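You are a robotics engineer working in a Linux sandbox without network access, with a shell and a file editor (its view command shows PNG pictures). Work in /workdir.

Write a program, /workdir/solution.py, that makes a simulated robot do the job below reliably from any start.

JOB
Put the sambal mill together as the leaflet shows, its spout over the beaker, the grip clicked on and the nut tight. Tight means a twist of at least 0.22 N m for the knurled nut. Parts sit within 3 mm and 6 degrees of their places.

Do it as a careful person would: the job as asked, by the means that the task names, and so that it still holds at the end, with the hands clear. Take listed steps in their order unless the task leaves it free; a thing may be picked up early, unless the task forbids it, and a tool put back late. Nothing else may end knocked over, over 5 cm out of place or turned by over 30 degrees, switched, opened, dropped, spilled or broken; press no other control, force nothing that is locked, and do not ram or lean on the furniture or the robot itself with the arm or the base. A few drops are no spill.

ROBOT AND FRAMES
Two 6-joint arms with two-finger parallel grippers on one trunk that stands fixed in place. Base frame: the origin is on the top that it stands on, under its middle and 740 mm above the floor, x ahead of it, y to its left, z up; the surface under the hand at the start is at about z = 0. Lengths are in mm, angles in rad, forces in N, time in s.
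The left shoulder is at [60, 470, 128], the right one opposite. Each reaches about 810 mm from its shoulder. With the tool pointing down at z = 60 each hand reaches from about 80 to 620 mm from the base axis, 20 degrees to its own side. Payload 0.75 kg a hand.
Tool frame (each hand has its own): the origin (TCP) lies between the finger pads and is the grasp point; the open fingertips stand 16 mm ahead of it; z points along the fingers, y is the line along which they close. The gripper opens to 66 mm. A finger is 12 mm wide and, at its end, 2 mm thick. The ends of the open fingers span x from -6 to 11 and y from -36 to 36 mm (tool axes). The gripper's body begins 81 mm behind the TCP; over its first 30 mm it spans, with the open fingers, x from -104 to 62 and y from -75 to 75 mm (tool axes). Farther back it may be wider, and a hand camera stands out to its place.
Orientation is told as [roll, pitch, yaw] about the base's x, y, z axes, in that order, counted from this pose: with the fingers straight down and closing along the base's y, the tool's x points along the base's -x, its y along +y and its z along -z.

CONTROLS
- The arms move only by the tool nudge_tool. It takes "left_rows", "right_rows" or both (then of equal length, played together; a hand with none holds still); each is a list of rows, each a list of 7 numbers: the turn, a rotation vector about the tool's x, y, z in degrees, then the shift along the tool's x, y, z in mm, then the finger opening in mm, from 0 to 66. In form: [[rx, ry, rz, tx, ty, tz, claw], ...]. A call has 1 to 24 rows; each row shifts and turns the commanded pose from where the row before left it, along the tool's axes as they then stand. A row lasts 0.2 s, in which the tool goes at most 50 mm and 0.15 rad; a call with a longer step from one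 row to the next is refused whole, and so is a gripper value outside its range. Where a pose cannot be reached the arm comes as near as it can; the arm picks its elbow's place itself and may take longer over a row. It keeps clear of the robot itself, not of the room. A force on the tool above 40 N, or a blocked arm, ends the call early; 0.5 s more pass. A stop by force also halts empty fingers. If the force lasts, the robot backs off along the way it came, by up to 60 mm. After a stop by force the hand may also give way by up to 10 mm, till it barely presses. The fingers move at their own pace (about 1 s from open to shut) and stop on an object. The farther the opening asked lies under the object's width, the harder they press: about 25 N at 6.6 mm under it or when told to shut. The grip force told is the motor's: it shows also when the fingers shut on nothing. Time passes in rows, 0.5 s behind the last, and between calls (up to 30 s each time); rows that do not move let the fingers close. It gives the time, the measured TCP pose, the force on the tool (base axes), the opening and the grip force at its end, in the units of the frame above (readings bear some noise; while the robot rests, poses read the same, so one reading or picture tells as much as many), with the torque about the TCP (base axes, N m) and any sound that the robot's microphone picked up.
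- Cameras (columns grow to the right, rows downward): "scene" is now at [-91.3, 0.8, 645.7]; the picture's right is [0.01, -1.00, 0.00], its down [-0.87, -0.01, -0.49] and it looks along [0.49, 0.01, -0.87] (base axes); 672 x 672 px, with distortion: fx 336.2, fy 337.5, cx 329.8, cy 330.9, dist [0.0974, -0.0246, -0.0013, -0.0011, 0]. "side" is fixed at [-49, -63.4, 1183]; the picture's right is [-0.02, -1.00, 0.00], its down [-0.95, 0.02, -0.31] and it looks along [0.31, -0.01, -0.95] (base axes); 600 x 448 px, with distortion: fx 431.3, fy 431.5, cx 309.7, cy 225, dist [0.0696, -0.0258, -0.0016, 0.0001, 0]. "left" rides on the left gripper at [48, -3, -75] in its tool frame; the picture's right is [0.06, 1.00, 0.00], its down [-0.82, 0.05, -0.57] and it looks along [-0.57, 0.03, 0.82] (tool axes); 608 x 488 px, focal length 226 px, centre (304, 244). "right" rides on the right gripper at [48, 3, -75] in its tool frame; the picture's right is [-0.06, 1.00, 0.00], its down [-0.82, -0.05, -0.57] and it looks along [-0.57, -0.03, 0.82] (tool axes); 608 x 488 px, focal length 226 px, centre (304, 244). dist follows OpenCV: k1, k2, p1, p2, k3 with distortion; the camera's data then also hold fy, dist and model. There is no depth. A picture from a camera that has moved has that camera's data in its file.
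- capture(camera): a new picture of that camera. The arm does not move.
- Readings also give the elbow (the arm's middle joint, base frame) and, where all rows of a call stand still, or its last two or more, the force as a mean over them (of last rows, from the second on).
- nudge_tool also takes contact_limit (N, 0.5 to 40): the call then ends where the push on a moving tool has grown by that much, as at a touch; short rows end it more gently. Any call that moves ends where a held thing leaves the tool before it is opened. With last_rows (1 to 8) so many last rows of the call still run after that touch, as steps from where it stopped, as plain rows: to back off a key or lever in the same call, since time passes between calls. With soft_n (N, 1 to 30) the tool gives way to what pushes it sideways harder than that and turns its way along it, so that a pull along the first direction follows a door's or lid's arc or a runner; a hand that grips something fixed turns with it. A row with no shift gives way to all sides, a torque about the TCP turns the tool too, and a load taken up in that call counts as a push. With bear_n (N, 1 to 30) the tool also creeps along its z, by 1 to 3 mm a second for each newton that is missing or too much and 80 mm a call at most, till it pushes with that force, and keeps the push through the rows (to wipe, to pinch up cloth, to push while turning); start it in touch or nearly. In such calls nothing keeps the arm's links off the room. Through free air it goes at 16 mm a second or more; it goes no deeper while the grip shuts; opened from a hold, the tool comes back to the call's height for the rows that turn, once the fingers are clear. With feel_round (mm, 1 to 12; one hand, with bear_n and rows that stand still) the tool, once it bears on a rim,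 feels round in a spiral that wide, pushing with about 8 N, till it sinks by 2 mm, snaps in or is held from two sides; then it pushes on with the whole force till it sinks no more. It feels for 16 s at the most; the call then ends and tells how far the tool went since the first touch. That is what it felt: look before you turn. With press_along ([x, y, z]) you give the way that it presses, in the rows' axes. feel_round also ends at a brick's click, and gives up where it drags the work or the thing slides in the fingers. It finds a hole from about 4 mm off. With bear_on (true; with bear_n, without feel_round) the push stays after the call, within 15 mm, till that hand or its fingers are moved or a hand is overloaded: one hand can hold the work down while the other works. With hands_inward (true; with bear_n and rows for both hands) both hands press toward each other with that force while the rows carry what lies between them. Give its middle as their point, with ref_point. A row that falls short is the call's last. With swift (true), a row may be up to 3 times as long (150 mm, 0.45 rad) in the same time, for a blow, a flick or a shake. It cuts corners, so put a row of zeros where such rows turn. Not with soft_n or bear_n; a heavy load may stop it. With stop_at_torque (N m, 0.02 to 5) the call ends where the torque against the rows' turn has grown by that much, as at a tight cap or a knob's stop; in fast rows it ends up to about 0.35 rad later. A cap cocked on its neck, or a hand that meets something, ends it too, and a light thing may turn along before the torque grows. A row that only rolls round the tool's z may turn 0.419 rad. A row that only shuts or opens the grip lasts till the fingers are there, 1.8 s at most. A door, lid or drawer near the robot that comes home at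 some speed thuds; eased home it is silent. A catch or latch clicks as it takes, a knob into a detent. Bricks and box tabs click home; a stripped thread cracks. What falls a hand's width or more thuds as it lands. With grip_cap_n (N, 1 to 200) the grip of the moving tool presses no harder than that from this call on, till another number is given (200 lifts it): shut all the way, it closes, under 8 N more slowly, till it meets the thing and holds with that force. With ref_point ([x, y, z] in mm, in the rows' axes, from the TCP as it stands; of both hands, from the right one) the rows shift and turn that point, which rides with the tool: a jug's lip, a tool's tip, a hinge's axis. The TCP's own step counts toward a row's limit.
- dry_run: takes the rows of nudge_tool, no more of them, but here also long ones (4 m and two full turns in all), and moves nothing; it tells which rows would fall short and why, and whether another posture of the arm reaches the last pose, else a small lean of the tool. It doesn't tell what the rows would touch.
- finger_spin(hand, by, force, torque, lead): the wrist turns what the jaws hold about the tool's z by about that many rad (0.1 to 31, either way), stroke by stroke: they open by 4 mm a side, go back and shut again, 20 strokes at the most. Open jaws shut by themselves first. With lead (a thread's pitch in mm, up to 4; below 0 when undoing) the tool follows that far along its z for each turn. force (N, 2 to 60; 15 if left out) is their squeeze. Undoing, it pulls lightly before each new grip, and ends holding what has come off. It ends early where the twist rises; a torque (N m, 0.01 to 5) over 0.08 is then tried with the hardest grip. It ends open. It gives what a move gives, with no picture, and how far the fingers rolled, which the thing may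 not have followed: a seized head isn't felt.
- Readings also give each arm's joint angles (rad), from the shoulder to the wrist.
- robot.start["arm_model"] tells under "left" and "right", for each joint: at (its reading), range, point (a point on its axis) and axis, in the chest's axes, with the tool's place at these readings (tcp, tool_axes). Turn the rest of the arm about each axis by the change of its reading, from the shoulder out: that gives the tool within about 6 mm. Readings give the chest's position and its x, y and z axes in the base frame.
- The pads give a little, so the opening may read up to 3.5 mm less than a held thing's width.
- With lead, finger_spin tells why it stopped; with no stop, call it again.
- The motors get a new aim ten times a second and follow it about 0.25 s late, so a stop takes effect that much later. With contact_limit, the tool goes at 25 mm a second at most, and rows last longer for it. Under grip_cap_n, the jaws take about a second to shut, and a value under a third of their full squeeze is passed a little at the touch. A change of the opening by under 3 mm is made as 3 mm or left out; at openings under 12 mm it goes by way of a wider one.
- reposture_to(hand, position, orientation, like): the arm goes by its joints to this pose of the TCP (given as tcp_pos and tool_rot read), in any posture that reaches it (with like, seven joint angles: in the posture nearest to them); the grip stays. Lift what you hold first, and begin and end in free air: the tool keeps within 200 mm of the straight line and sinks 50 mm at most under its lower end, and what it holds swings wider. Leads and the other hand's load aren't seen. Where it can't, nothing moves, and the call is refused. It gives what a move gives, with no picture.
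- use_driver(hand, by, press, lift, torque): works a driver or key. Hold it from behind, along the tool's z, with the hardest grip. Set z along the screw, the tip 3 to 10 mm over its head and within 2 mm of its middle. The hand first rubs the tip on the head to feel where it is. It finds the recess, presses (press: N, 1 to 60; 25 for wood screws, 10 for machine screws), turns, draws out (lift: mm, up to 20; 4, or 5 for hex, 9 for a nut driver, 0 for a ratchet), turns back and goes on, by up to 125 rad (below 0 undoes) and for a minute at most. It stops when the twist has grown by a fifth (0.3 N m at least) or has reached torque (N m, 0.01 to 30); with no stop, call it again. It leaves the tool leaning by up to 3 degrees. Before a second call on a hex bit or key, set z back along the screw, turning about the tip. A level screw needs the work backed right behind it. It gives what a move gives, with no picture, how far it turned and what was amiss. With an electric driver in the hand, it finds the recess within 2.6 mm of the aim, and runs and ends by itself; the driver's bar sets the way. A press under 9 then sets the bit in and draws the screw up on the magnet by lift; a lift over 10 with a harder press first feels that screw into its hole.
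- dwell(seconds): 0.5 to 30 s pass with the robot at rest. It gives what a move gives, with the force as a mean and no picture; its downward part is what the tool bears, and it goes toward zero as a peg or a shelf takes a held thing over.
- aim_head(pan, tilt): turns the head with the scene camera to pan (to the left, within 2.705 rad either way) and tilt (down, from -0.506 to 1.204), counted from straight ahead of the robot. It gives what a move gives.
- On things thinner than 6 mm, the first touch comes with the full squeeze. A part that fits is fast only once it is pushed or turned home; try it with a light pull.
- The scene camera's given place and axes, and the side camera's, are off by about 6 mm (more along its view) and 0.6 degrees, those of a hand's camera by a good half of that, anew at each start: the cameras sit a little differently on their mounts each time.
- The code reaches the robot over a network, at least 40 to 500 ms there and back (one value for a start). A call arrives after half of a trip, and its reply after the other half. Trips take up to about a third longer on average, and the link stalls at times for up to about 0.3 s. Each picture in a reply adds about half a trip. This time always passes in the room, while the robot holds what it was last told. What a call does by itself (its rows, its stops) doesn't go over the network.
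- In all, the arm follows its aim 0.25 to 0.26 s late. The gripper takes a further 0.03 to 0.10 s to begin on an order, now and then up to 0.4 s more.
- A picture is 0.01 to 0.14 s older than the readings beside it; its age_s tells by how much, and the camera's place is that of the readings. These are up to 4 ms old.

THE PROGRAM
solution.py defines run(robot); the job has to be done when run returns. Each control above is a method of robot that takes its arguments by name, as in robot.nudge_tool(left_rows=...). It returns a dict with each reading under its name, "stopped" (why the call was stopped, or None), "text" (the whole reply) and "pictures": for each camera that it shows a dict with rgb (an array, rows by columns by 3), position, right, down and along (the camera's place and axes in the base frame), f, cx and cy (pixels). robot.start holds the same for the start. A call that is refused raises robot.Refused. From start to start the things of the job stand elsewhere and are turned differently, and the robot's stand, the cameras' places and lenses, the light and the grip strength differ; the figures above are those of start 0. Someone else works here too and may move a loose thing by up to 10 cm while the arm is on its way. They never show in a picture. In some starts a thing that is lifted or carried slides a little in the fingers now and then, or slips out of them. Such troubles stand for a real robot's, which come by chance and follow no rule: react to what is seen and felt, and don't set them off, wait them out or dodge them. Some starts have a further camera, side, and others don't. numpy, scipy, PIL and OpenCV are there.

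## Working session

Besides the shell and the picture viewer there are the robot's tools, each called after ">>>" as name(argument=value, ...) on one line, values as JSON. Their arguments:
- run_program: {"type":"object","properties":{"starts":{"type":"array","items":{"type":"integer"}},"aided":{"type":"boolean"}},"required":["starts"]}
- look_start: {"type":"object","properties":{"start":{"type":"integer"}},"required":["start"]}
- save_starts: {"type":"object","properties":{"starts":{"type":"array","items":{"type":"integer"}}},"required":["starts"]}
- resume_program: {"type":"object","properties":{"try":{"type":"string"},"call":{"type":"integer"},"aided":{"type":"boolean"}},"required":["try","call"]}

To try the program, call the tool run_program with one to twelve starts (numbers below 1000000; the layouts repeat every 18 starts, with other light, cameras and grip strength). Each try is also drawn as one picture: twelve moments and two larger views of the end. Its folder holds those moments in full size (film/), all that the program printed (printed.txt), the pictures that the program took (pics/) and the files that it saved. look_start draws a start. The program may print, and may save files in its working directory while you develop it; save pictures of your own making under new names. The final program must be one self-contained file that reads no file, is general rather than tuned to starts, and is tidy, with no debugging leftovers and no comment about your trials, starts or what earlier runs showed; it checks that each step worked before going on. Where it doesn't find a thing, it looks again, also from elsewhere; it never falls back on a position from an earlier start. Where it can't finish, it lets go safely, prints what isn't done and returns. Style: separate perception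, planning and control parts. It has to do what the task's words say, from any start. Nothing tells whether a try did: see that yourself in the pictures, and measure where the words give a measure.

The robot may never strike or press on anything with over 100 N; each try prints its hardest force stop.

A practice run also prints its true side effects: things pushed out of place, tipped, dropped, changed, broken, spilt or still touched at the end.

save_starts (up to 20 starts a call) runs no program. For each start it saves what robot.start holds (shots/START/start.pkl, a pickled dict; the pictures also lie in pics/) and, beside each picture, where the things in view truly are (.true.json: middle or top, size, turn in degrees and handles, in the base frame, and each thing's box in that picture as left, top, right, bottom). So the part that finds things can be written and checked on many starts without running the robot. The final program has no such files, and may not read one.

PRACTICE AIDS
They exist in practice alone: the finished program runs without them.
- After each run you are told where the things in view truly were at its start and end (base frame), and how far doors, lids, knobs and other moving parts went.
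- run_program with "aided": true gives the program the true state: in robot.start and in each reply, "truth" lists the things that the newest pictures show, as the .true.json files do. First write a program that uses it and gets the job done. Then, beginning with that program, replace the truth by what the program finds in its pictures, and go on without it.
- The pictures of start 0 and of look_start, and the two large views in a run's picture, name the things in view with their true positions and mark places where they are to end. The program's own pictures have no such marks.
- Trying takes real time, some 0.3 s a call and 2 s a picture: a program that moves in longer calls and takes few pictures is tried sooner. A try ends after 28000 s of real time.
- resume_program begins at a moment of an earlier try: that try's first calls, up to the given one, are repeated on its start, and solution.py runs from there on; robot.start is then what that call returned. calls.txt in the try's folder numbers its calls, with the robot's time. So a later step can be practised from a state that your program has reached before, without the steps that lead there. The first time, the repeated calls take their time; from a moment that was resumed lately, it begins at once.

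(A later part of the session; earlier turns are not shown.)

View /workdir/v/a.png

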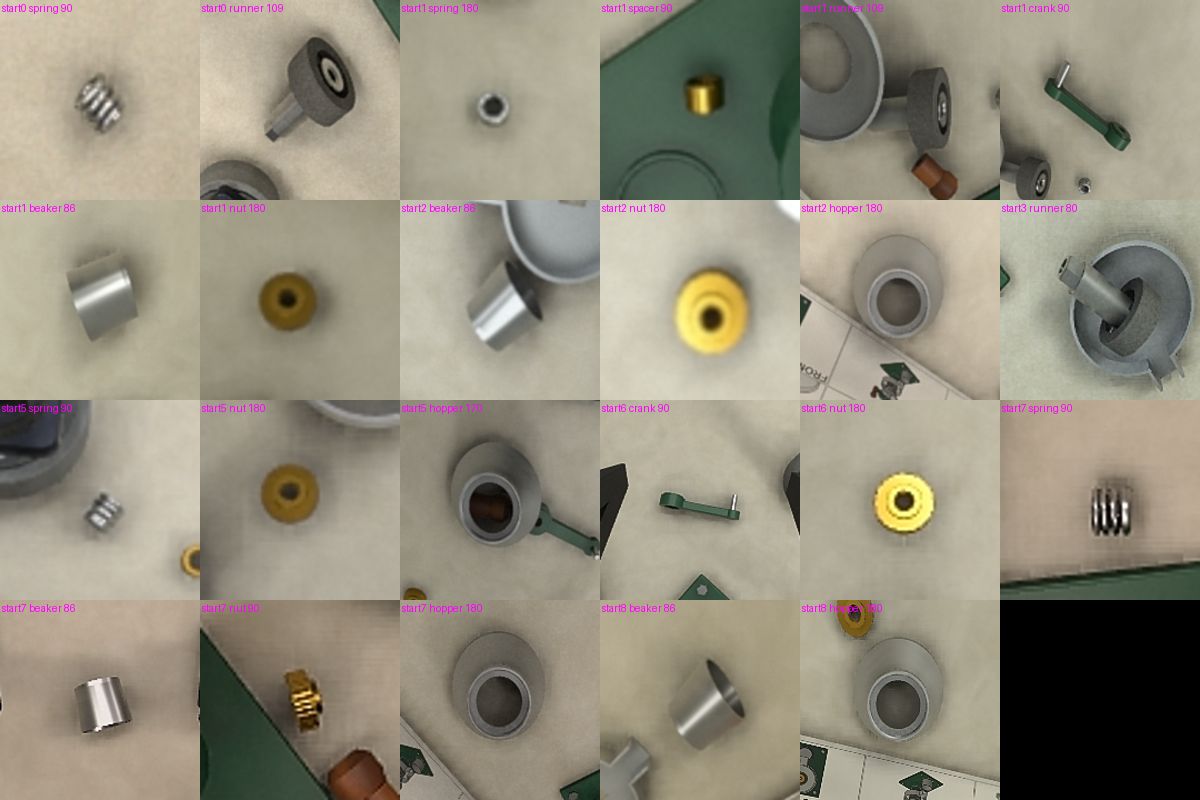

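```bash
cd /workdir; ls; wc -l dev/src/*; cat dev/build.sh
```

```text
dev
pics
runs
shots
solution.py
start0
v
   291 dev/src/a_head.py
   126 dev/src/b_shapes.py
   210 dev/src/c_vision.py
   172 dev/src/d_survey.py
   103 dev/src/e_hand.py
   116 dev/src/e_world.py
    53 dev/src/f_kin.py
   117 dev/src/g_clear.py
   270 dev/src/h_grasps.py
   225 dev/src/k_arm.py
   556 dev/src/m_job.py
  2239 total
#!/bin/bash
# build.sh RESUME_PKL|None "step step"
cd /workdir/dev; for f in src/*.py dbg.py ${3:-t_run.py}; do cat $f; echo; echo; done > ../solution.py
python - "$1" "$2" <<'P'
import sys,re
s=open('/workdir/solution.py').read(); r=None if sys.argv[1]=='None' else '/workdir/runs/'+sys.argv[1]
s=re.sub(r'RESUME, STEPS = .*', f'RESUME, STEPS = {r!r}, {sys.argv[2].split()!r}', s); open('/workdir/solution.py','w').write(s); compile(s,'s','exec')
P
```

```bash
cd /workdir/dev/src; cat a_head* b_shapes* c_vision*
```

```text
"""Assembles the sambal mill with two arms, guided by the head camera and the hand cameras.

The file has four parts: geometry (frames and the shapes of the things), perception, planning and control.
Lengths are in mm; angles are in degrees unless a name says otherwise.
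"""
import re
from contextlib import suppress
from copy import copy
from functools import lru_cache, partial
from itertools import islice, product
from typing import NamedTuple

import cv2
import numpy as np
from scipy import ndimage
from scipy.optimize import least_squares, linear_sum_assignment
from scipy.spatial import ConvexHull, cKDTree
from scipy.spatial.transform import Rotation

UP = np.array([0.0, 0.0, 1.0])


class Trouble(Exception):
    """A step did not work out."""


# ======================================================================================================
# Geometry
# ======================================================================================================

def turn(axis, degrees):
    """Rotation matrix about a named axis or a vector."""
    if isinstance(axis, str):
        axis = np.eye(3)['xyz'.index(axis)]
    return Rotation.from_rotvec(unit(axis) * np.radians(degrees)).as_matrix()


def rotvec(matrix):
    return np.degrees(Rotation.from_matrix(matrix).as_rotvec())


def from_rotvec(degrees):
    return Rotation.from_rotvec(np.radians(degrees)).as_matrix()


def unit(vector):
    vector = np.asarray(vector, float)
    return vector / (np.linalg.norm(vector, axis=-1, keepdims=True) + 1e-12)


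def frame(position=(0, 0, 0), axes=np.eye(3)):
    pose = np.eye(4)
    pose[:3, :3], pose[:3, 3] = axes, position
    return pose


def standing(x, y, z=0.0, yaw=0.0):
    return frame((x, y, z), turn('z', yaw))


def inverse(pose):
    return frame(-pose[:3, :3].T @ pose[:3, 3], pose[:3, :3].T)


def carry(pose, points):
    return np.asarray(points, float) @ pose[:3, :3].T + pose[:3, 3]


def shifted(pose, shift):
    return frame(pose[:3, 3] + shift, pose[:3, :3])


def stepped(pose, step):
    """The pose shifted by step[:3] and turned about its own origin by the rotation vector step[3:]."""
    return frame(pose[:3, 3] + step[:3], from_rotvec(step[3:]) @ pose[:3, :3])


def step_between(start, end):
    return np.concatenate([end[:3, 3] - start[:3, 3], rotvec(end[:3, :3] @ start[:3, :3].T)])


def yaw_of(pose):
    return np.degrees(np.arctan2(pose[1, 0] - pose[0, 1], pose[0, 0] + pose[1, 1]))


def angle_between(a, b):
    return np.degrees(np.arccos(np.clip(unit(a) @ unit(b), -1, 1)))


def wrap(degrees, period=360.0):
    return (degrees + period / 2) % period - period / 2


def aligning(a, b):
    """The smallest rotation that takes direction a to direction b."""
    axis = np.cross(a, b)
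    return turn(axis, angle_between(a, b)) if np.linalg.norm(axis) > 1e-9 else np.eye(3)


def regular(corners, flats, phase=0.0, centre=(0, 0)):
    """Regular polygon by its width across flats; the first flat faces the direction phase."""
    angles = np.radians(phase + (np.arange(corners) + 0.5) * 360 / corners)
    return np.c_[np.cos(angles), np.sin(angles)] * flats / 2 / np.cos(np.pi / corners) + centre


def rectangle(x0, x1, y0, y1):
    return np.array([(x0, y0), (x1, y0), (x1, y1), (x0, y1)], float)


class Outline:
    """A filled polygon with a quick test of whether points lie well inside it."""
    CELL = 0.25

    def __init__(self, corners, margin):
        corners = np.asarray(corners, float)
        self.low = corners.min(0) - 2
        size = np.ceil((corners.max(0) + 2 - self.low) / self.CELL).astype(int)
        grid = np.zeros((size[1], size[0]), np.uint8)
        cv2.fillPoly(grid, [np.round((corners - self.low) / self.CELL * 16).astype(np.int32)], 1, shift=4)
        reach = int(round(abs(margin) / self.CELL))
        self.grid = (cv2.erode if margin > 0 else cv2.dilate)(grid, np.ones((2 * reach + 1,) * 2, np.uint8)) > 0

    def holds(self, a, b):
        column = np.clip((a - self.low[0]) / self.CELL + 0.5, 0, self.grid.shape[1] - 1).astype(np.intp)
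        row = np.clip((b - self.low[1]) / self.CELL + 0.5, 0, self.grid.shape[0] - 1).astype(np.intp)
        return self.grid[row, column]


def circle(radius, step):
    angles = np.linspace(0, 2 * np.pi, int(np.ceil(2 * np.pi * radius / step)), endpoint=False)
    return radius * np.c_[np.cos(angles), np.sin(angles)]


def along_outline(corners, step):
    """Points on a closed polygon, no farther apart than step."""
    return np.vstack([np.linspace(a, b, int(np.ceil(np.linalg.norm(b - a) / step)), endpoint=False)
                      for a, b in zip(corners, np.roll(corners, -1, 0))])


class Edges(NamedTuple):
    """Points on edges, each with its tangent, the length that it stands for, its weight and whether the picture
    must be brighter on the tangent's left."""
    points: np.ndarray
    tangents: np.ndarray
    spans: np.ndarray
    weights: np.ndarray
    signed: np.ndarray
    labels: np.ndarray  # DEV


def joined(edges):
    return Edges(*map(np.concatenate, zip(*edges)))


class Shape:
    """A rigid thing: the edges that show in pictures, the solids that hide them and points on its skin."""
    SKIN, GRAIN = 0.5, 6.0

    def __init__(self, spacing=1.5):
        self.spacing = spacing
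        self.cloud, self.pieces = np.zeros((0, 3)), []
        self.fixed, self.cones, self.solids = [], [], []
        self.names = []  # DEV
        self.low = self.high = np.zeros(3)

    def _edge(self, points, tangents, signed=False, label=0):
        count = len(points)
        return Edges(points, tangents, np.full(count, self.spacing), np.ones(count), np.full(count, signed),
                     np.full(count, label))

    def _skin(self, loops):
        first = len(self.cloud)
        self.cloud = np.vstack([self.cloud, *loops])
        self.pieces.append((first, len(self.cloud)))
        self.low, self.high = self.cloud.min(0) - 1, self.cloud.max(0) + 1

    def ring(self, radius, z, centre=(0, 0), arc=(0, 360), bright=0):
        """A circular edge; bright tells whether, seen from above, it is brighter inside (1) or outside (-1)."""
        count = max(12, int(np.radians(arc[1] - arc[0]) * radius / self.spacing))
        angles = np.radians(arc[0] + (np.arange(count) + 0.5) / count * (arc[1] - arc[0]))
        cos, sin = np.cos(angles), np.sin(angles)
        points = np.c_[centre[0] + radius * cos, centre[1] + radius * sin, np.full(count, z)]
        self.fixed.append(self._edge(points, np.c_[-sin, cos, np.zeros(count)] * (bright or 1), bool(bright), len(self.names)))
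        self.names.append(('ring', radius, z, tuple(centre)))  # DEV
        return self

    def line(self, start, end):
        self.fixed.append(self._straight(np.array(start, float), np.array(end, float), len(self.names)))
        self.names.append(('line', tuple(start), tuple(end)))  # DEV
        return self

    def _straight(self, start, end, label=0):
        count = max(2, int(np.linalg.norm(end - start) / self.spacing))
        share = (np.arange(count)[:, None] + 0.5) / count
        return self._edge(start + share * (end - start), np.tile(unit(end - start), (count, 1)), False, label)

    def loop(self, corners, z):
        for a, b in zip(corners, np.roll(corners, -1, 0)):
            self.line((*a, z), (*b, z))
        return self

    def posts(self, corners, z0, z1):
        for corner in corners:
            self.line((*corner, z0), (*corner, z1))
        return self

    def flank(self, r0, z0, r1, z1, centre=(0, 0)):
        """The two outline edges of a cylinder or cone, which move with the viewpoint."""
        self.cones.append((r0, z0, r1, z1, centre, len(self.names)))
        self.names.append(('flank', r0, z0, r1, z1, tuple(centre)))  # DEV
        return self

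    def lathe(self, profile, centre=(0, 0)):
        profile = np.array(profile, float)
        self._skin([np.c_[circle(r, self.GRAIN) + centre, np.full(len(circle(r, self.GRAIN)), z)]
                    for r, z in along_outline(profile, self.GRAIN)])
        profile[profile[:, 0] == 0, 0] = -1.5
        outline = Outline(profile, self.SKIN)
        self.solids.append((True, lambda p: outline.holds(np.hypot(p[..., 0] - centre[0], p[..., 1] - centre[1]),
                                                          p[..., 2])))
        return self

    def prism(self, corners, z0, z1, solid=True):
        """Adds an upright prism or, with solid false, cuts it out of what has been added so far."""
        skin = self.SKIN if solid else -self.SKIN
        outline = Outline(corners, skin)
        if solid:
            rim = along_outline(corners, self.GRAIN)
            lid = np.stack(np.meshgrid(*map(partial(np.arange, step=self.GRAIN), rim.min(0), rim.max(0))), -1)
            lid = lid[outline.holds(lid[..., 0], lid[..., 1])]
            self._skin([np.c_[rim, np.full(len(rim), z)]
                        for z in np.linspace(z0, z1, int(np.ceil((z1 - z0) / self.GRAIN)) + 1)]
                       + [np.c_[lid, np.full(len(lid), z1)]])
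        self.solids.append((solid, lambda p: outline.holds(p[..., 0], p[..., 1])
                            & (p[..., 2] > z0 + skin) & (p[..., 2] < z1 - skin)))
        return self

    def holds(self, points):
        inside = np.zeros(points.shape[:-1], bool)
        for solid, test in self.solids:
            inside = inside | test(points) if solid else inside & ~test(points)
        return inside

    def hides(self, points, eye):
        """Which points (in the shape's frame) it hides from the eye."""
        hidden = np.zeros(len(points), bool)
        if not self.solids:
            return hidden
        rays = eye - points
        length = np.linalg.norm(rays, axis=1)
        rays = rays / length[:, None] + 1e-9
        a, b = (self.low - points) / rays, (self.high - points) / rays
        enter = np.maximum(np.minimum(a, b).max(1), 0)
        leave = np.minimum(np.maximum(a, b).min(1), length)
        hit = np.flatnonzero(leave > enter)
        if len(hit):
            depth = enter[hit, None] + np.arange(0, (leave - enter)[hit].max() + 1, 1.0)
            depth = np.minimum(depth, leave[hit, None])
            hidden[hit] = self.holds(points[hit, None] + depth[..., None] * rays[hit, None]).any(1)
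        return hidden

    def edges(self, eye):
        """All edges as seen from the eye (in the shape's frame)."""
        edges = list(self.fixed)
        for r0, z0, r1, z1, centre, label in self.cones:
            away = eye[:2] - centre
            cosine = (r0 + (r1 - r0) / (z1 - z0) * (eye[2] - z0)) / (np.hypot(*away) + 1e-9)
            for side in (-1, 1) if abs(cosine) < 0.98 else ():
                angle = np.arctan2(away[1], away[0]) + side * np.arccos(cosine)
                out = np.array([np.cos(angle), np.sin(angle)])
                edges.append(self._straight(np.r_[centre + r0 * out, z0], np.r_[centre + r1 * out, z1], label))
        return joined(edges)


class Group:
    """Shapes that stand fixed to each other, each as (shape, pose, weight of its edges)."""

    def __init__(self, members):
        self.members = members

    def hides(self, points, eye):
        hidden = np.zeros(len(points), bool)
        for shape, pose, _ in self.members:
            back = inverse(pose)
            hidden[~hidden] = shape.hides(carry(back, points[~hidden]), carry(back, eye))
        return hidden

    def edges(self, eye):
        edges = [(shape.edges(carry(inverse(pose), eye)), pose, weight) for shape, pose, weight in self.members if weight]
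        return joined([own._replace(points=carry(pose, own.points), tangents=own.tangents @ pose[:3, :3].T,
                                    weights=own.weights * weight) for own, pose, weight in edges])


# The shapes of the things. Each stands on z = 0 with its axis at the origin. The base's x runs from the beaker's
# ring to the spindle, the pan's spout points along its -x and the crank's arm along its +x.

PLATE_TOP, FLANGE_TOP, BOSS_TOP, SPINDLE_TOP, SPINDLE_RADIUS = 10.0, 70.0, 86.2, 216.0, 4.75
RING_X, CRANK_LENGTH, PIN_TOP = -92.1, 85.0, 35.0


def tube(spacing, inner, outer, z0, z1):
    shape = Shape(spacing).lathe([(inner, z0), (outer, z0), (outer, z1), (inner, z1)])
    return shape.ring(outer, z0).ring(outer, z1).ring(inner, z1).flank(outer, z0, outer, z1)


def base_shape():
    plate, boss = rectangle(-129.2, 54.4, -69.4, 69.4), regular(4, 20)
    shape = Shape(1.5).prism(plate, 0, PLATE_TOP).loop(plate, PLATE_TOP).loop(plate, 0)
    for bolt in rectangle(-114.7, 40, -54.9, 54.9):
        shape.ring(6.45, 16, bolt)
    shape.ring(27.4, 14.6, (RING_X, 0))
    shape.lathe([(0, 0), (33.7, 0), (33.7, PLATE_TOP), (21.1, 24), (21.1, 64), (34, 64), (34, FLANGE_TOP),
                 (0, FLANGE_TOP)])
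    shape.ring(21.1, 24).flank(21.1, 24, 21.1, 64).ring(33.8, 64).ring(33.8, FLANGE_TOP)
    shape.prism(boss, FLANGE_TOP - 1, BOSS_TOP).loop(boss, FLANGE_TOP).loop(boss, BOSS_TOP)
    return shape.posts(boss, FLANGE_TOP, BOSS_TOP)


def spindle_shape():
    r = SPINDLE_RADIUS
    shape = Shape(1.0).lathe([(0, BOSS_TOP - 2), (r, BOSS_TOP - 2), (r, SPINDLE_TOP), (0, SPINDLE_TOP)])
    return shape.flank(r, BOSS_TOP, r, SPINDLE_TOP - 1).ring(4.2, SPINDLE_TOP)


def beaker_shape():
    shape = Shape(1.5).lathe([(0, 0), (25, 0), (28, 45), (26, 45), (23, 2), (0, 2)])
    return shape.ring(28, 45).ring(26, 45).ring(25, 0).ring(23, 2).flank(25, 0, 28, 45)


def pan_shape():
    hole = regular(4, 21.2)
    shape = Shape(1.5).lathe([(0, 0), (55, 0), (55, 28), (52, 28), (52, 4), (0, 4)]).prism(hole, -1, 4, False)
    shape.prism(rectangle(-80, -50, -13.8, 13.8), 0, 28).prism(rectangle(-81, -45, -11, 11), 4, 29, False)
    for radius, z in ((55, 28), (52, 28), (55, 0), (52, 4)):
        shape.ring(radius, z, arc=(-166, 166))
    for side in (-1, 1):
        for y, z in ((13.8, 28), (11, 28), (13.8, 0), (11, 4)):
            shape.line((-52, side * y, z), (-80, side * y, z))
        shape.line((-80, side * 13.8, 0), (-80, side * 13.8, 28))
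    return shape.line((-80, -11, 4), (-80, 11, 4)).loop(hole, 4).flank(55, 0, 55, 28)


def stone_shape():
    hole = regular(4, 21.0)
    shape = Shape(1.2).lathe([(0, 0), (29, 0), (29, 22), (0, 22)]).prism(hole, -1, 23, False)
    return shape.loop(hole, 22).ring(29, 22).ring(29, 0).flank(29, 0, 29, 22)


def runner_shape():
    hexagon = regular(6, 18, 30)
    shape = tube(1.2, 19, 29, 0, 21).lathe([(5.5, 0), (12.5, 0), (12.5, 66), (5.5, 66)])
    shape.prism(hexagon, 65, 79).loop(hexagon, 79).loop(regular(6, 15.9, 30), 80).posts(hexagon, 66, 79)
    return shape.flank(12.5, 21, 12.5, 66).ring(12.5, 66).ring(5.5, 80)


def hopper_shape():
    shape = Shape(1.5).lathe([(30, 0), (33, 0), (33, 6), (28, 11), (51, 35.4), (51, 46), (48, 46), (48, 36),
                              (23.6, 9.5), (23.6, 6), (30, 6)])
    shape.ring(51, 46).ring(48, 46).ring(51, 35.4).ring(48, 36).ring(23.6, 9.5).ring(33, 0).ring(33, 6)
    return shape.flank(51, 35.4, 51, 46).flank(28, 11, 51, 35.4).flank(33, 0, 33, 6)


def crank_shape():
    end = (CRANK_LENGTH, 0)
    shape = Shape(1.0).lathe([(5.3, 0), (17, 0), (17, 14), (15, 14), (15, 17), (5.3, 17)])
    shape.prism(rectangle(12, CRANK_LENGTH, -8, 8), 0, 10.2)
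    shape.lathe([(0, 0), (11, 0), (11, 10.2), (4, 10.2), (4, PIN_TOP), (0, PIN_TOP)], end)
    shape.ring(17, 0).ring(17, 14).ring(15, 17).ring(5.3, 17).flank(17, 0, 17, 14)
    shape.ring(11, 0, end).ring(11, 10.2, end, (-135, 135)).flank(11, 0, 11, 10.2, end)
    for y, z in ((-8, 0), (8, 0), (-8, 10.2), (8, 10.2)):
        shape.line((16, y, z), (CRANK_LENGTH - 8, y, z))
    return shape.flank(4, 10.2, 4, PIN_TOP - 1, end).ring(4, PIN_TOP - 1, end).ring(4, 10.2, end)


def spring_shape():
    shape = Shape(0.6).lathe([(6.1, 0), (9.2, 0), (9.2, 17), (6.1, 17)]).flank(9.2, 1, 9.2, 16)
    return shape.ring(9.2, 16.8).ring(8.3, 16.8, bright=1).ring(6.4, 16.8).ring(6.1, 1.3)


def nut_shape():
    return tube(0.8, 5.2, 16.8, 4, 15).lathe([(5.2, 0), (10, 0), (10, 5), (5.2, 5)])


def grip_shape():
    profile = [(11.5, 0), (11.5, 25), (14.8, 30), (14.8, 42), (10, 48)]
    shape = Shape(1.0).lathe([(0, 0)] + profile + [(0, 48)])
    for (r0, z0), (r1, z1) in zip(profile, profile[1:]):
        shape.flank(r0, z0, r1, z1)
    return shape.ring(11.5, 0).ring(14.8, 30).ring(14.8, 42).ring(10, 48)


def leaflet_shape():
    shape = Shape(4.0).prism(rectangle(0, 2, -210, 210), 0, 300)
    for y in (-150, -90, -30, 30, 90, 150):
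        shape.prism(rectangle(0, 2, y - 30, y + 30), 0, 300)
    for z in (0, 97, 186, 275, 300):
        shape.line((-1, -205, z), (-1, 205, z))
    for y, z0, z1 in ((-210, 0, 300), (-122, 97, 275), (-41, 8, 275), (41, 97, 275), (122, 8, 275), (210, 0, 300)):
        shape.line((-1, y, z0), (-1, y, z1))
    return shape


def robot_body():
    """The mast and the feet of the arms as (shape, pose)."""
    mast = Shape().lathe([(0, 0), (49, 0), (49, 46), (0, 46)]).prism(regular(4, 62), 46, 110)
    foot = Shape().lathe([(0, 0), (108, 0), (108, 20), (0, 20)]).lathe([(0, 20), (66, 20), (62, 150), (0, 150)])
    foot.prism(rectangle(-215, 0, -60, 60), 0, 80)
    return [(mast, standing(0, 0)), (Shape().prism(regular(4, 38), 0, 450), frame((-10, 0, 105), turn('y', -19))),
            (foot, standing(60, 470)), (foot, standing(60, -470))]


ROBOT_BODY = robot_body()
SHAPES = {'base': base_shape(), 'spindle': spindle_shape(), 'leaflet': leaflet_shape(),
          'beaker': beaker_shape(), 'pan': pan_shape(), 'stone': stone_shape(),
          'spacer': tube(0.6, 5.8, 9, 0, 10).ring(5.8, 0), 'runner': runner_shape(), 'hopper': hopper_shape(),
          'crank': crank_shape(), 'spring': spring_shape(), 'nut': nut_shape(), 'grip': grip_shape()}
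ROUND = ('beaker', 'spacer', 'hopper', 'spring', 'nut', 'grip')


# ======================================================================================================
# Perception: pictures and the fitting of shapes to their edges
# ======================================================================================================

class View:
    """One picture with its camera."""

    def __init__(self, picture):
        self.rgb = np.asarray(picture['rgb'])[..., :3]
        axes = np.array([picture['right'], picture['down'], picture['along']], float).T
        self.pose = frame(picture['position'], Rotation.from_matrix(axes).as_matrix())
        self.focal = np.array([picture['f'], picture.get('fy', picture['f'])], float)
        self.centre = np.array([picture['cx'], picture['cy']], float) - 0.5
        self.dist = np.array(picture.get('dist', np.zeros(5)), float)
        self.size = np.array(self.rgb.shape[1::-1])
        self.blocked = np.zeros(self.rgb.shape[:2], bool)
        self._slopes = {}

    @property
    def eye(self):
        return self.pose[:3, 3]

    def project(self, points):
        local = (np.asarray(points, float) - self.eye) @ self.pose[:3, :3]
        flat = local[..., :2] / np.maximum(local[..., 2:], 1.0)
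        if self.dist.any():
            k1, k2, p1, p2, k3 = self.dist
            x, y = flat[..., 0], flat[..., 1]
            rr = np.minimum(x * x + y * y, 3.0)
            gain = 1 + rr * (k1 + rr * (k2 + rr * k3))
            flat = np.stack([x * gain + 2 * p1 * x * y + p2 * (rr + 2 * x * x),
                             y * gain + 2 * p2 * x * y + p1 * (rr + 2 * y * y)], -1)
        return flat * self.focal + self.centre

    def rays(self, pixels):
        flat = (np.asarray(pixels, float).reshape(-1, 2) - self.centre) / self.focal
        if self.dist.any():
            flat = cv2.undistortPoints(flat[:, None], np.eye(3), self.dist)[:, 0]
        return unit(np.c_[flat, np.ones(len(flat))] @ self.pose[:3, :3].T)

    def on_level(self, pixels, z):
        rays = self.rays(pixels)
        return self.eye + rays * ((z - self.eye[2]) / np.minimum(rays[:, 2], -1e-3))[:, None]

    def shows(self, pixels, border=3):
        inside = ((pixels > border) & (pixels < self.size - 1 - border)).all(-1)
        at = np.clip(np.round(pixels), 0, self.size - 1).astype(np.intp)
        return inside & ~self.blocked[at[..., 1], at[..., 0]]

    def slopes(self, blur):
        """Structure tensor (xx, xy, yy) of the colour slopes in units of the grain's slope, and the grey slopes."""
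        if blur not in self._slopes:
            tone = cv2.GaussianBlur(np.sqrt(self.rgb.astype(np.float32) + 6), (0, 0), blur)
            grey = tone.mean(2, keepdims=True)
            tone = np.concatenate([grey, 1.2 * (tone - grey)], 2)
            gx, gy = (cv2.Scharr(tone, cv2.CV_32F, dx, 1 - dx, scale=1 / 32) for dx in (1, 0))
            tensor = np.dstack([(gx * gx).sum(2), (gx * gy).sum(2), (gy * gy).sum(2)])
            grain = max(float(np.median(tensor[..., 0] + tensor[..., 2])) / 2, (0.012 / blur) ** 2)
            self._slopes[blur] = tensor / grain, np.dstack([gx[..., 0], gy[..., 0]])
        return self._slopes[blur]

    def contrast(self, pixels, normals, signed, blur):
        """How sharply the picture changes across the given normals (pixels: rows by columns by 2)."""
        where = pixels.astype(np.float32)
        tensor, grey = (cv2.remap(layer, where[..., 0], where[..., 1], cv2.INTER_LINEAR) for layer in self.slopes(blur))
        nx, ny = normals[..., 0], normals[..., 1]
        across = tensor[..., 0] * nx * nx + 2 * tensor[..., 1] * nx * ny + tensor[..., 2] * ny * ny
        along = tensor[..., 0] + tensor[..., 2] - across
        return np.sqrt(np.maximum(across - 2.0 * along, 0)) * ~(signed & ((grey * normals).sum(-1) < 0))


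def edge_worth(contrast):
    """From 0 for grain to 1 for a plain edge."""
    return contrast ** 2 / (contrast ** 2 + 6.0 ** 2)


class Trace:
    """The edges of a shape that one view can see, in the shape's frame."""

    def __init__(self, view, shape, pose, others=()):
        eye = carry(inverse(pose), view.eye)
        edges = shape.edges(eye)
        world = carry(pose, edges.points)
        keep = view.shows(view.project(world)) & ((world - view.eye) @ view.pose[:3, 2] > 20)
        keep[keep] = ~shape.hides(edges.points[keep], eye)
        for other, other_pose in others:
            back = inverse(other_pose)
            keep[keep] = ~other.hides(carry(back, world[keep]), carry(back, view.eye))
        self.view, self.points, self.tangents, self.signed = view, edges.points[keep], edges.tangents[keep], edges.signed[keep]
        self.lengths = np.minimum(self.place(pose)[3] * edges.spans[keep], 4.0) * edges.weights[keep]
        self.labels = edges.labels[keep]  # DEV

    def place(self, pose):
        """World points, their pixels, the edges' normals in the picture and pixels per mm along the edges."""
        world = carry(pose, self.points)
        pixels = self.view.project(world)
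        along = (self.view.project(world + 0.1 * self.tangents @ pose[:3, :3].T) - pixels) * 10
        return world, pixels, unit(along)[:, ::-1] * (1, -1), np.linalg.norm(along, axis=1)

    def score(self, pose, blur=0.8):
        """The share of the edges' length that the picture bears out."""
        if not len(self.points):
            return 0.0
        _, pixels, normals, _ = self.place(pose)
        worth = edge_worth(self.view.contrast(pixels[None], normals[None], self.signed, blur)[0])
        return float(worth @ self.lengths / self.lengths.sum())

    def distance(self, pose, other):
        """By how many pixels, on average, the edges move from one pose to the other."""
        _, pixels, normals, _ = self.place(pose)
        return np.abs(((self.place(other)[1] - pixels) * normals).sum(1)) @ self.lengths / (self.lengths.sum() + 1e-6)

    def match(self, pose, spread):
        """For each point the offset to the likeliest edge across it, its weight and its change per pose step."""
        world, pixels, normals, _ = self.place(pose)
        offsets = np.arange(-2.5 * spread - 1, 2.5 * spread + 1.01, 0.5)
        contrast = self.view.contrast(pixels[:, None] + offsets[:, None] * normals[:, None], normals[:, None],
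                                      self.signed[:, None], 0.8 if spread < 3 else 1.4)
        before, here, after = contrast[:, :-2], contrast[:, 1:-1], contrast[:, 2:]
        peak = (here >= before) & (here > after)
        where = offsets[1:-1] + 0.25 * (after - before) / np.maximum(2 * here - before - after, 1e-6) * peak
        merit = peak * edge_worth(here) * np.exp(-0.5 * (where / spread) ** 2)
        best = np.argmax(merit * (1 + 0.15 * np.log1p(here)), 1)
        rows = np.arange(len(best))
        pull = np.stack([((self.view.project(world + 0.1 * axis) - pixels) * normals).sum(1) * 10
                         for axis in np.eye(3)], 1)
        change = np.c_[pull, np.radians(np.cross(world - pose[:3, 3], pull))]
        return where[rows, best], merit[rows, best] * self.lengths, change


class Fit:
    """A fitted pose, the share of its edges that were found, their length in pixels and the pose's covariance."""

    def __init__(self, pose, score, length, covariance):
        self.pose, self.score, self.length, self.covariance = pose, score, length, covariance

    @property
    def evidence(self):
        """Unlike the score, this does not gain by hiding edges."""
        return (self.score - 0.3) * self.length


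def fit_shape(view, shape, pose, doubt, others=(), spreads=(4, 3, 2, 2, 1.3, 1.3, 0.9, 0.9), prior=None):
    """Moves the pose till the shape's edges lie on the picture's.

    doubt holds the six standard deviations (or the covariance) of the prior pose, by default the given one.
    """
    prior = pose if prior is None else prior
    doubt = np.asarray(doubt, float)
    belief = np.diag(1 / doubt ** 2) if doubt.ndim == 1 else np.linalg.inv(doubt)
    known = belief
    for count, spread in enumerate(spreads):
        if count % 3 == 0:
            trace = Trace(view, shape, pose, others)
            if len(trace.points) < 8:
                return Fit(pose, 0.0, 0.0, np.linalg.inv(belief))
        offsets, weights, change = trace.match(pose, spread)
        weights = weights * 0.4 / max(spread, 1.0)
        known = belief + change.T @ (change * weights[:, None])
        pull = change.T @ (weights * offsets) + belief @ step_between(pose, prior)
        pose = stepped(pose, np.linalg.solve(known, pull))
    return Fit(pose, trace.score(pose), float(trace.lengths.sum()), np.linalg.inv(known))


def probe_shape(view, shape, pose, scatter, doubt, others=(), prior=None, tries=300, keep=4):
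    """Tries poses scattered (by this covariance) round the given one and fits the likeliest ones closely."""
    trace = Trace(view, shape, pose, others)
    steps = np.random.default_rng(0).multivariate_normal(np.zeros(6), scatter, tries, method='eigh')
    starts = sorted((stepped(pose, step) for step in steps), key=lambda start: -trace.score(start, 1.1))
    prior = pose if prior is None else prior
    fits = [fit_shape(view, shape, start, doubt, others, (1.5, 1.2, 0.9), prior) for start in [pose] + starts[:keep]]
    return fit_shape(view, shape, max(fits, key=lambda fit: fit.evidence).pose, doubt, others, (1.2, 0.9, 0.9), prior)


def spun(pose, yaws):
    """The pose turned about the upright through its origin by each of the yaws."""
    return [frame(pose[:3, 3], turn('z', yaw) @ pose[:3, :3]) for yaw in yaws]


def seek_shape(view, shape, starts, doubt, reach, others=(), keep=3):
    """Tries the shape within reach of each of the poses in starts and fits the likeliest tries."""
    step = 1.6 * np.linalg.norm(starts[0][:3, 3] - view.eye) / view.focal[0]
    line = np.arange(-int(reach / step), int(reach / step) + 1) * step
    shifts = np.stack(np.broadcast_arrays(line[:, None], line, 0.0), -1)
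    tries = []
    for start in starts:
        trace = Trace(view, shape, start, others)
        if len(trace.points) < 8:
            continue
        some = slice(None, None, 1 + len(trace.points) // 140)
        world, _, normals, _ = trace.place(start)
        pixels = view.project(world[some] + shifts.reshape(-1, 1, 3))
        worth = edge_worth(view.contrast(pixels, normals[some], trace.signed[some], 1.4) * 0.4) * view.shows(pixels)
        scores = (worth.mean(1).reshape(shifts.shape[:2]) - 0.1) * trace.lengths.sum() ** 0.5
        for at in zip(*np.nonzero(scores == ndimage.maximum_filter(scores, 5))):
            tries.append((scores[at], start, shifts[at]))
    tries.sort(key=lambda entry: -entry[0])
    fits = [fit_shape(view, shape, shifted(start, shift), doubt, others) for _, start, shift in tries[:keep]]
    return max(fits, key=lambda fit: fit.evidence, default=Fit(starts[0], 0.0, 0.0, np.eye(6)))


def silhouette(view, shape, pose, border=0):
    """The pixels that a thing covers, its holes included, and a border round them."""
    covered = np.zeros(view.blocked.shape, np.uint8)
    pixels = np.round(view.project(carry(pose, shape.cloud))).astype(np.int32)
    for first, last in shape.pieces:
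        cv2.fillConvexPoly(covered, cv2.convexHull(np.clip(pixels[first:last], -2000, 2000)), 1)
    return cv2.dilate(covered, np.ones((2 * border + 1,) * 2, np.uint8)) > 0
```

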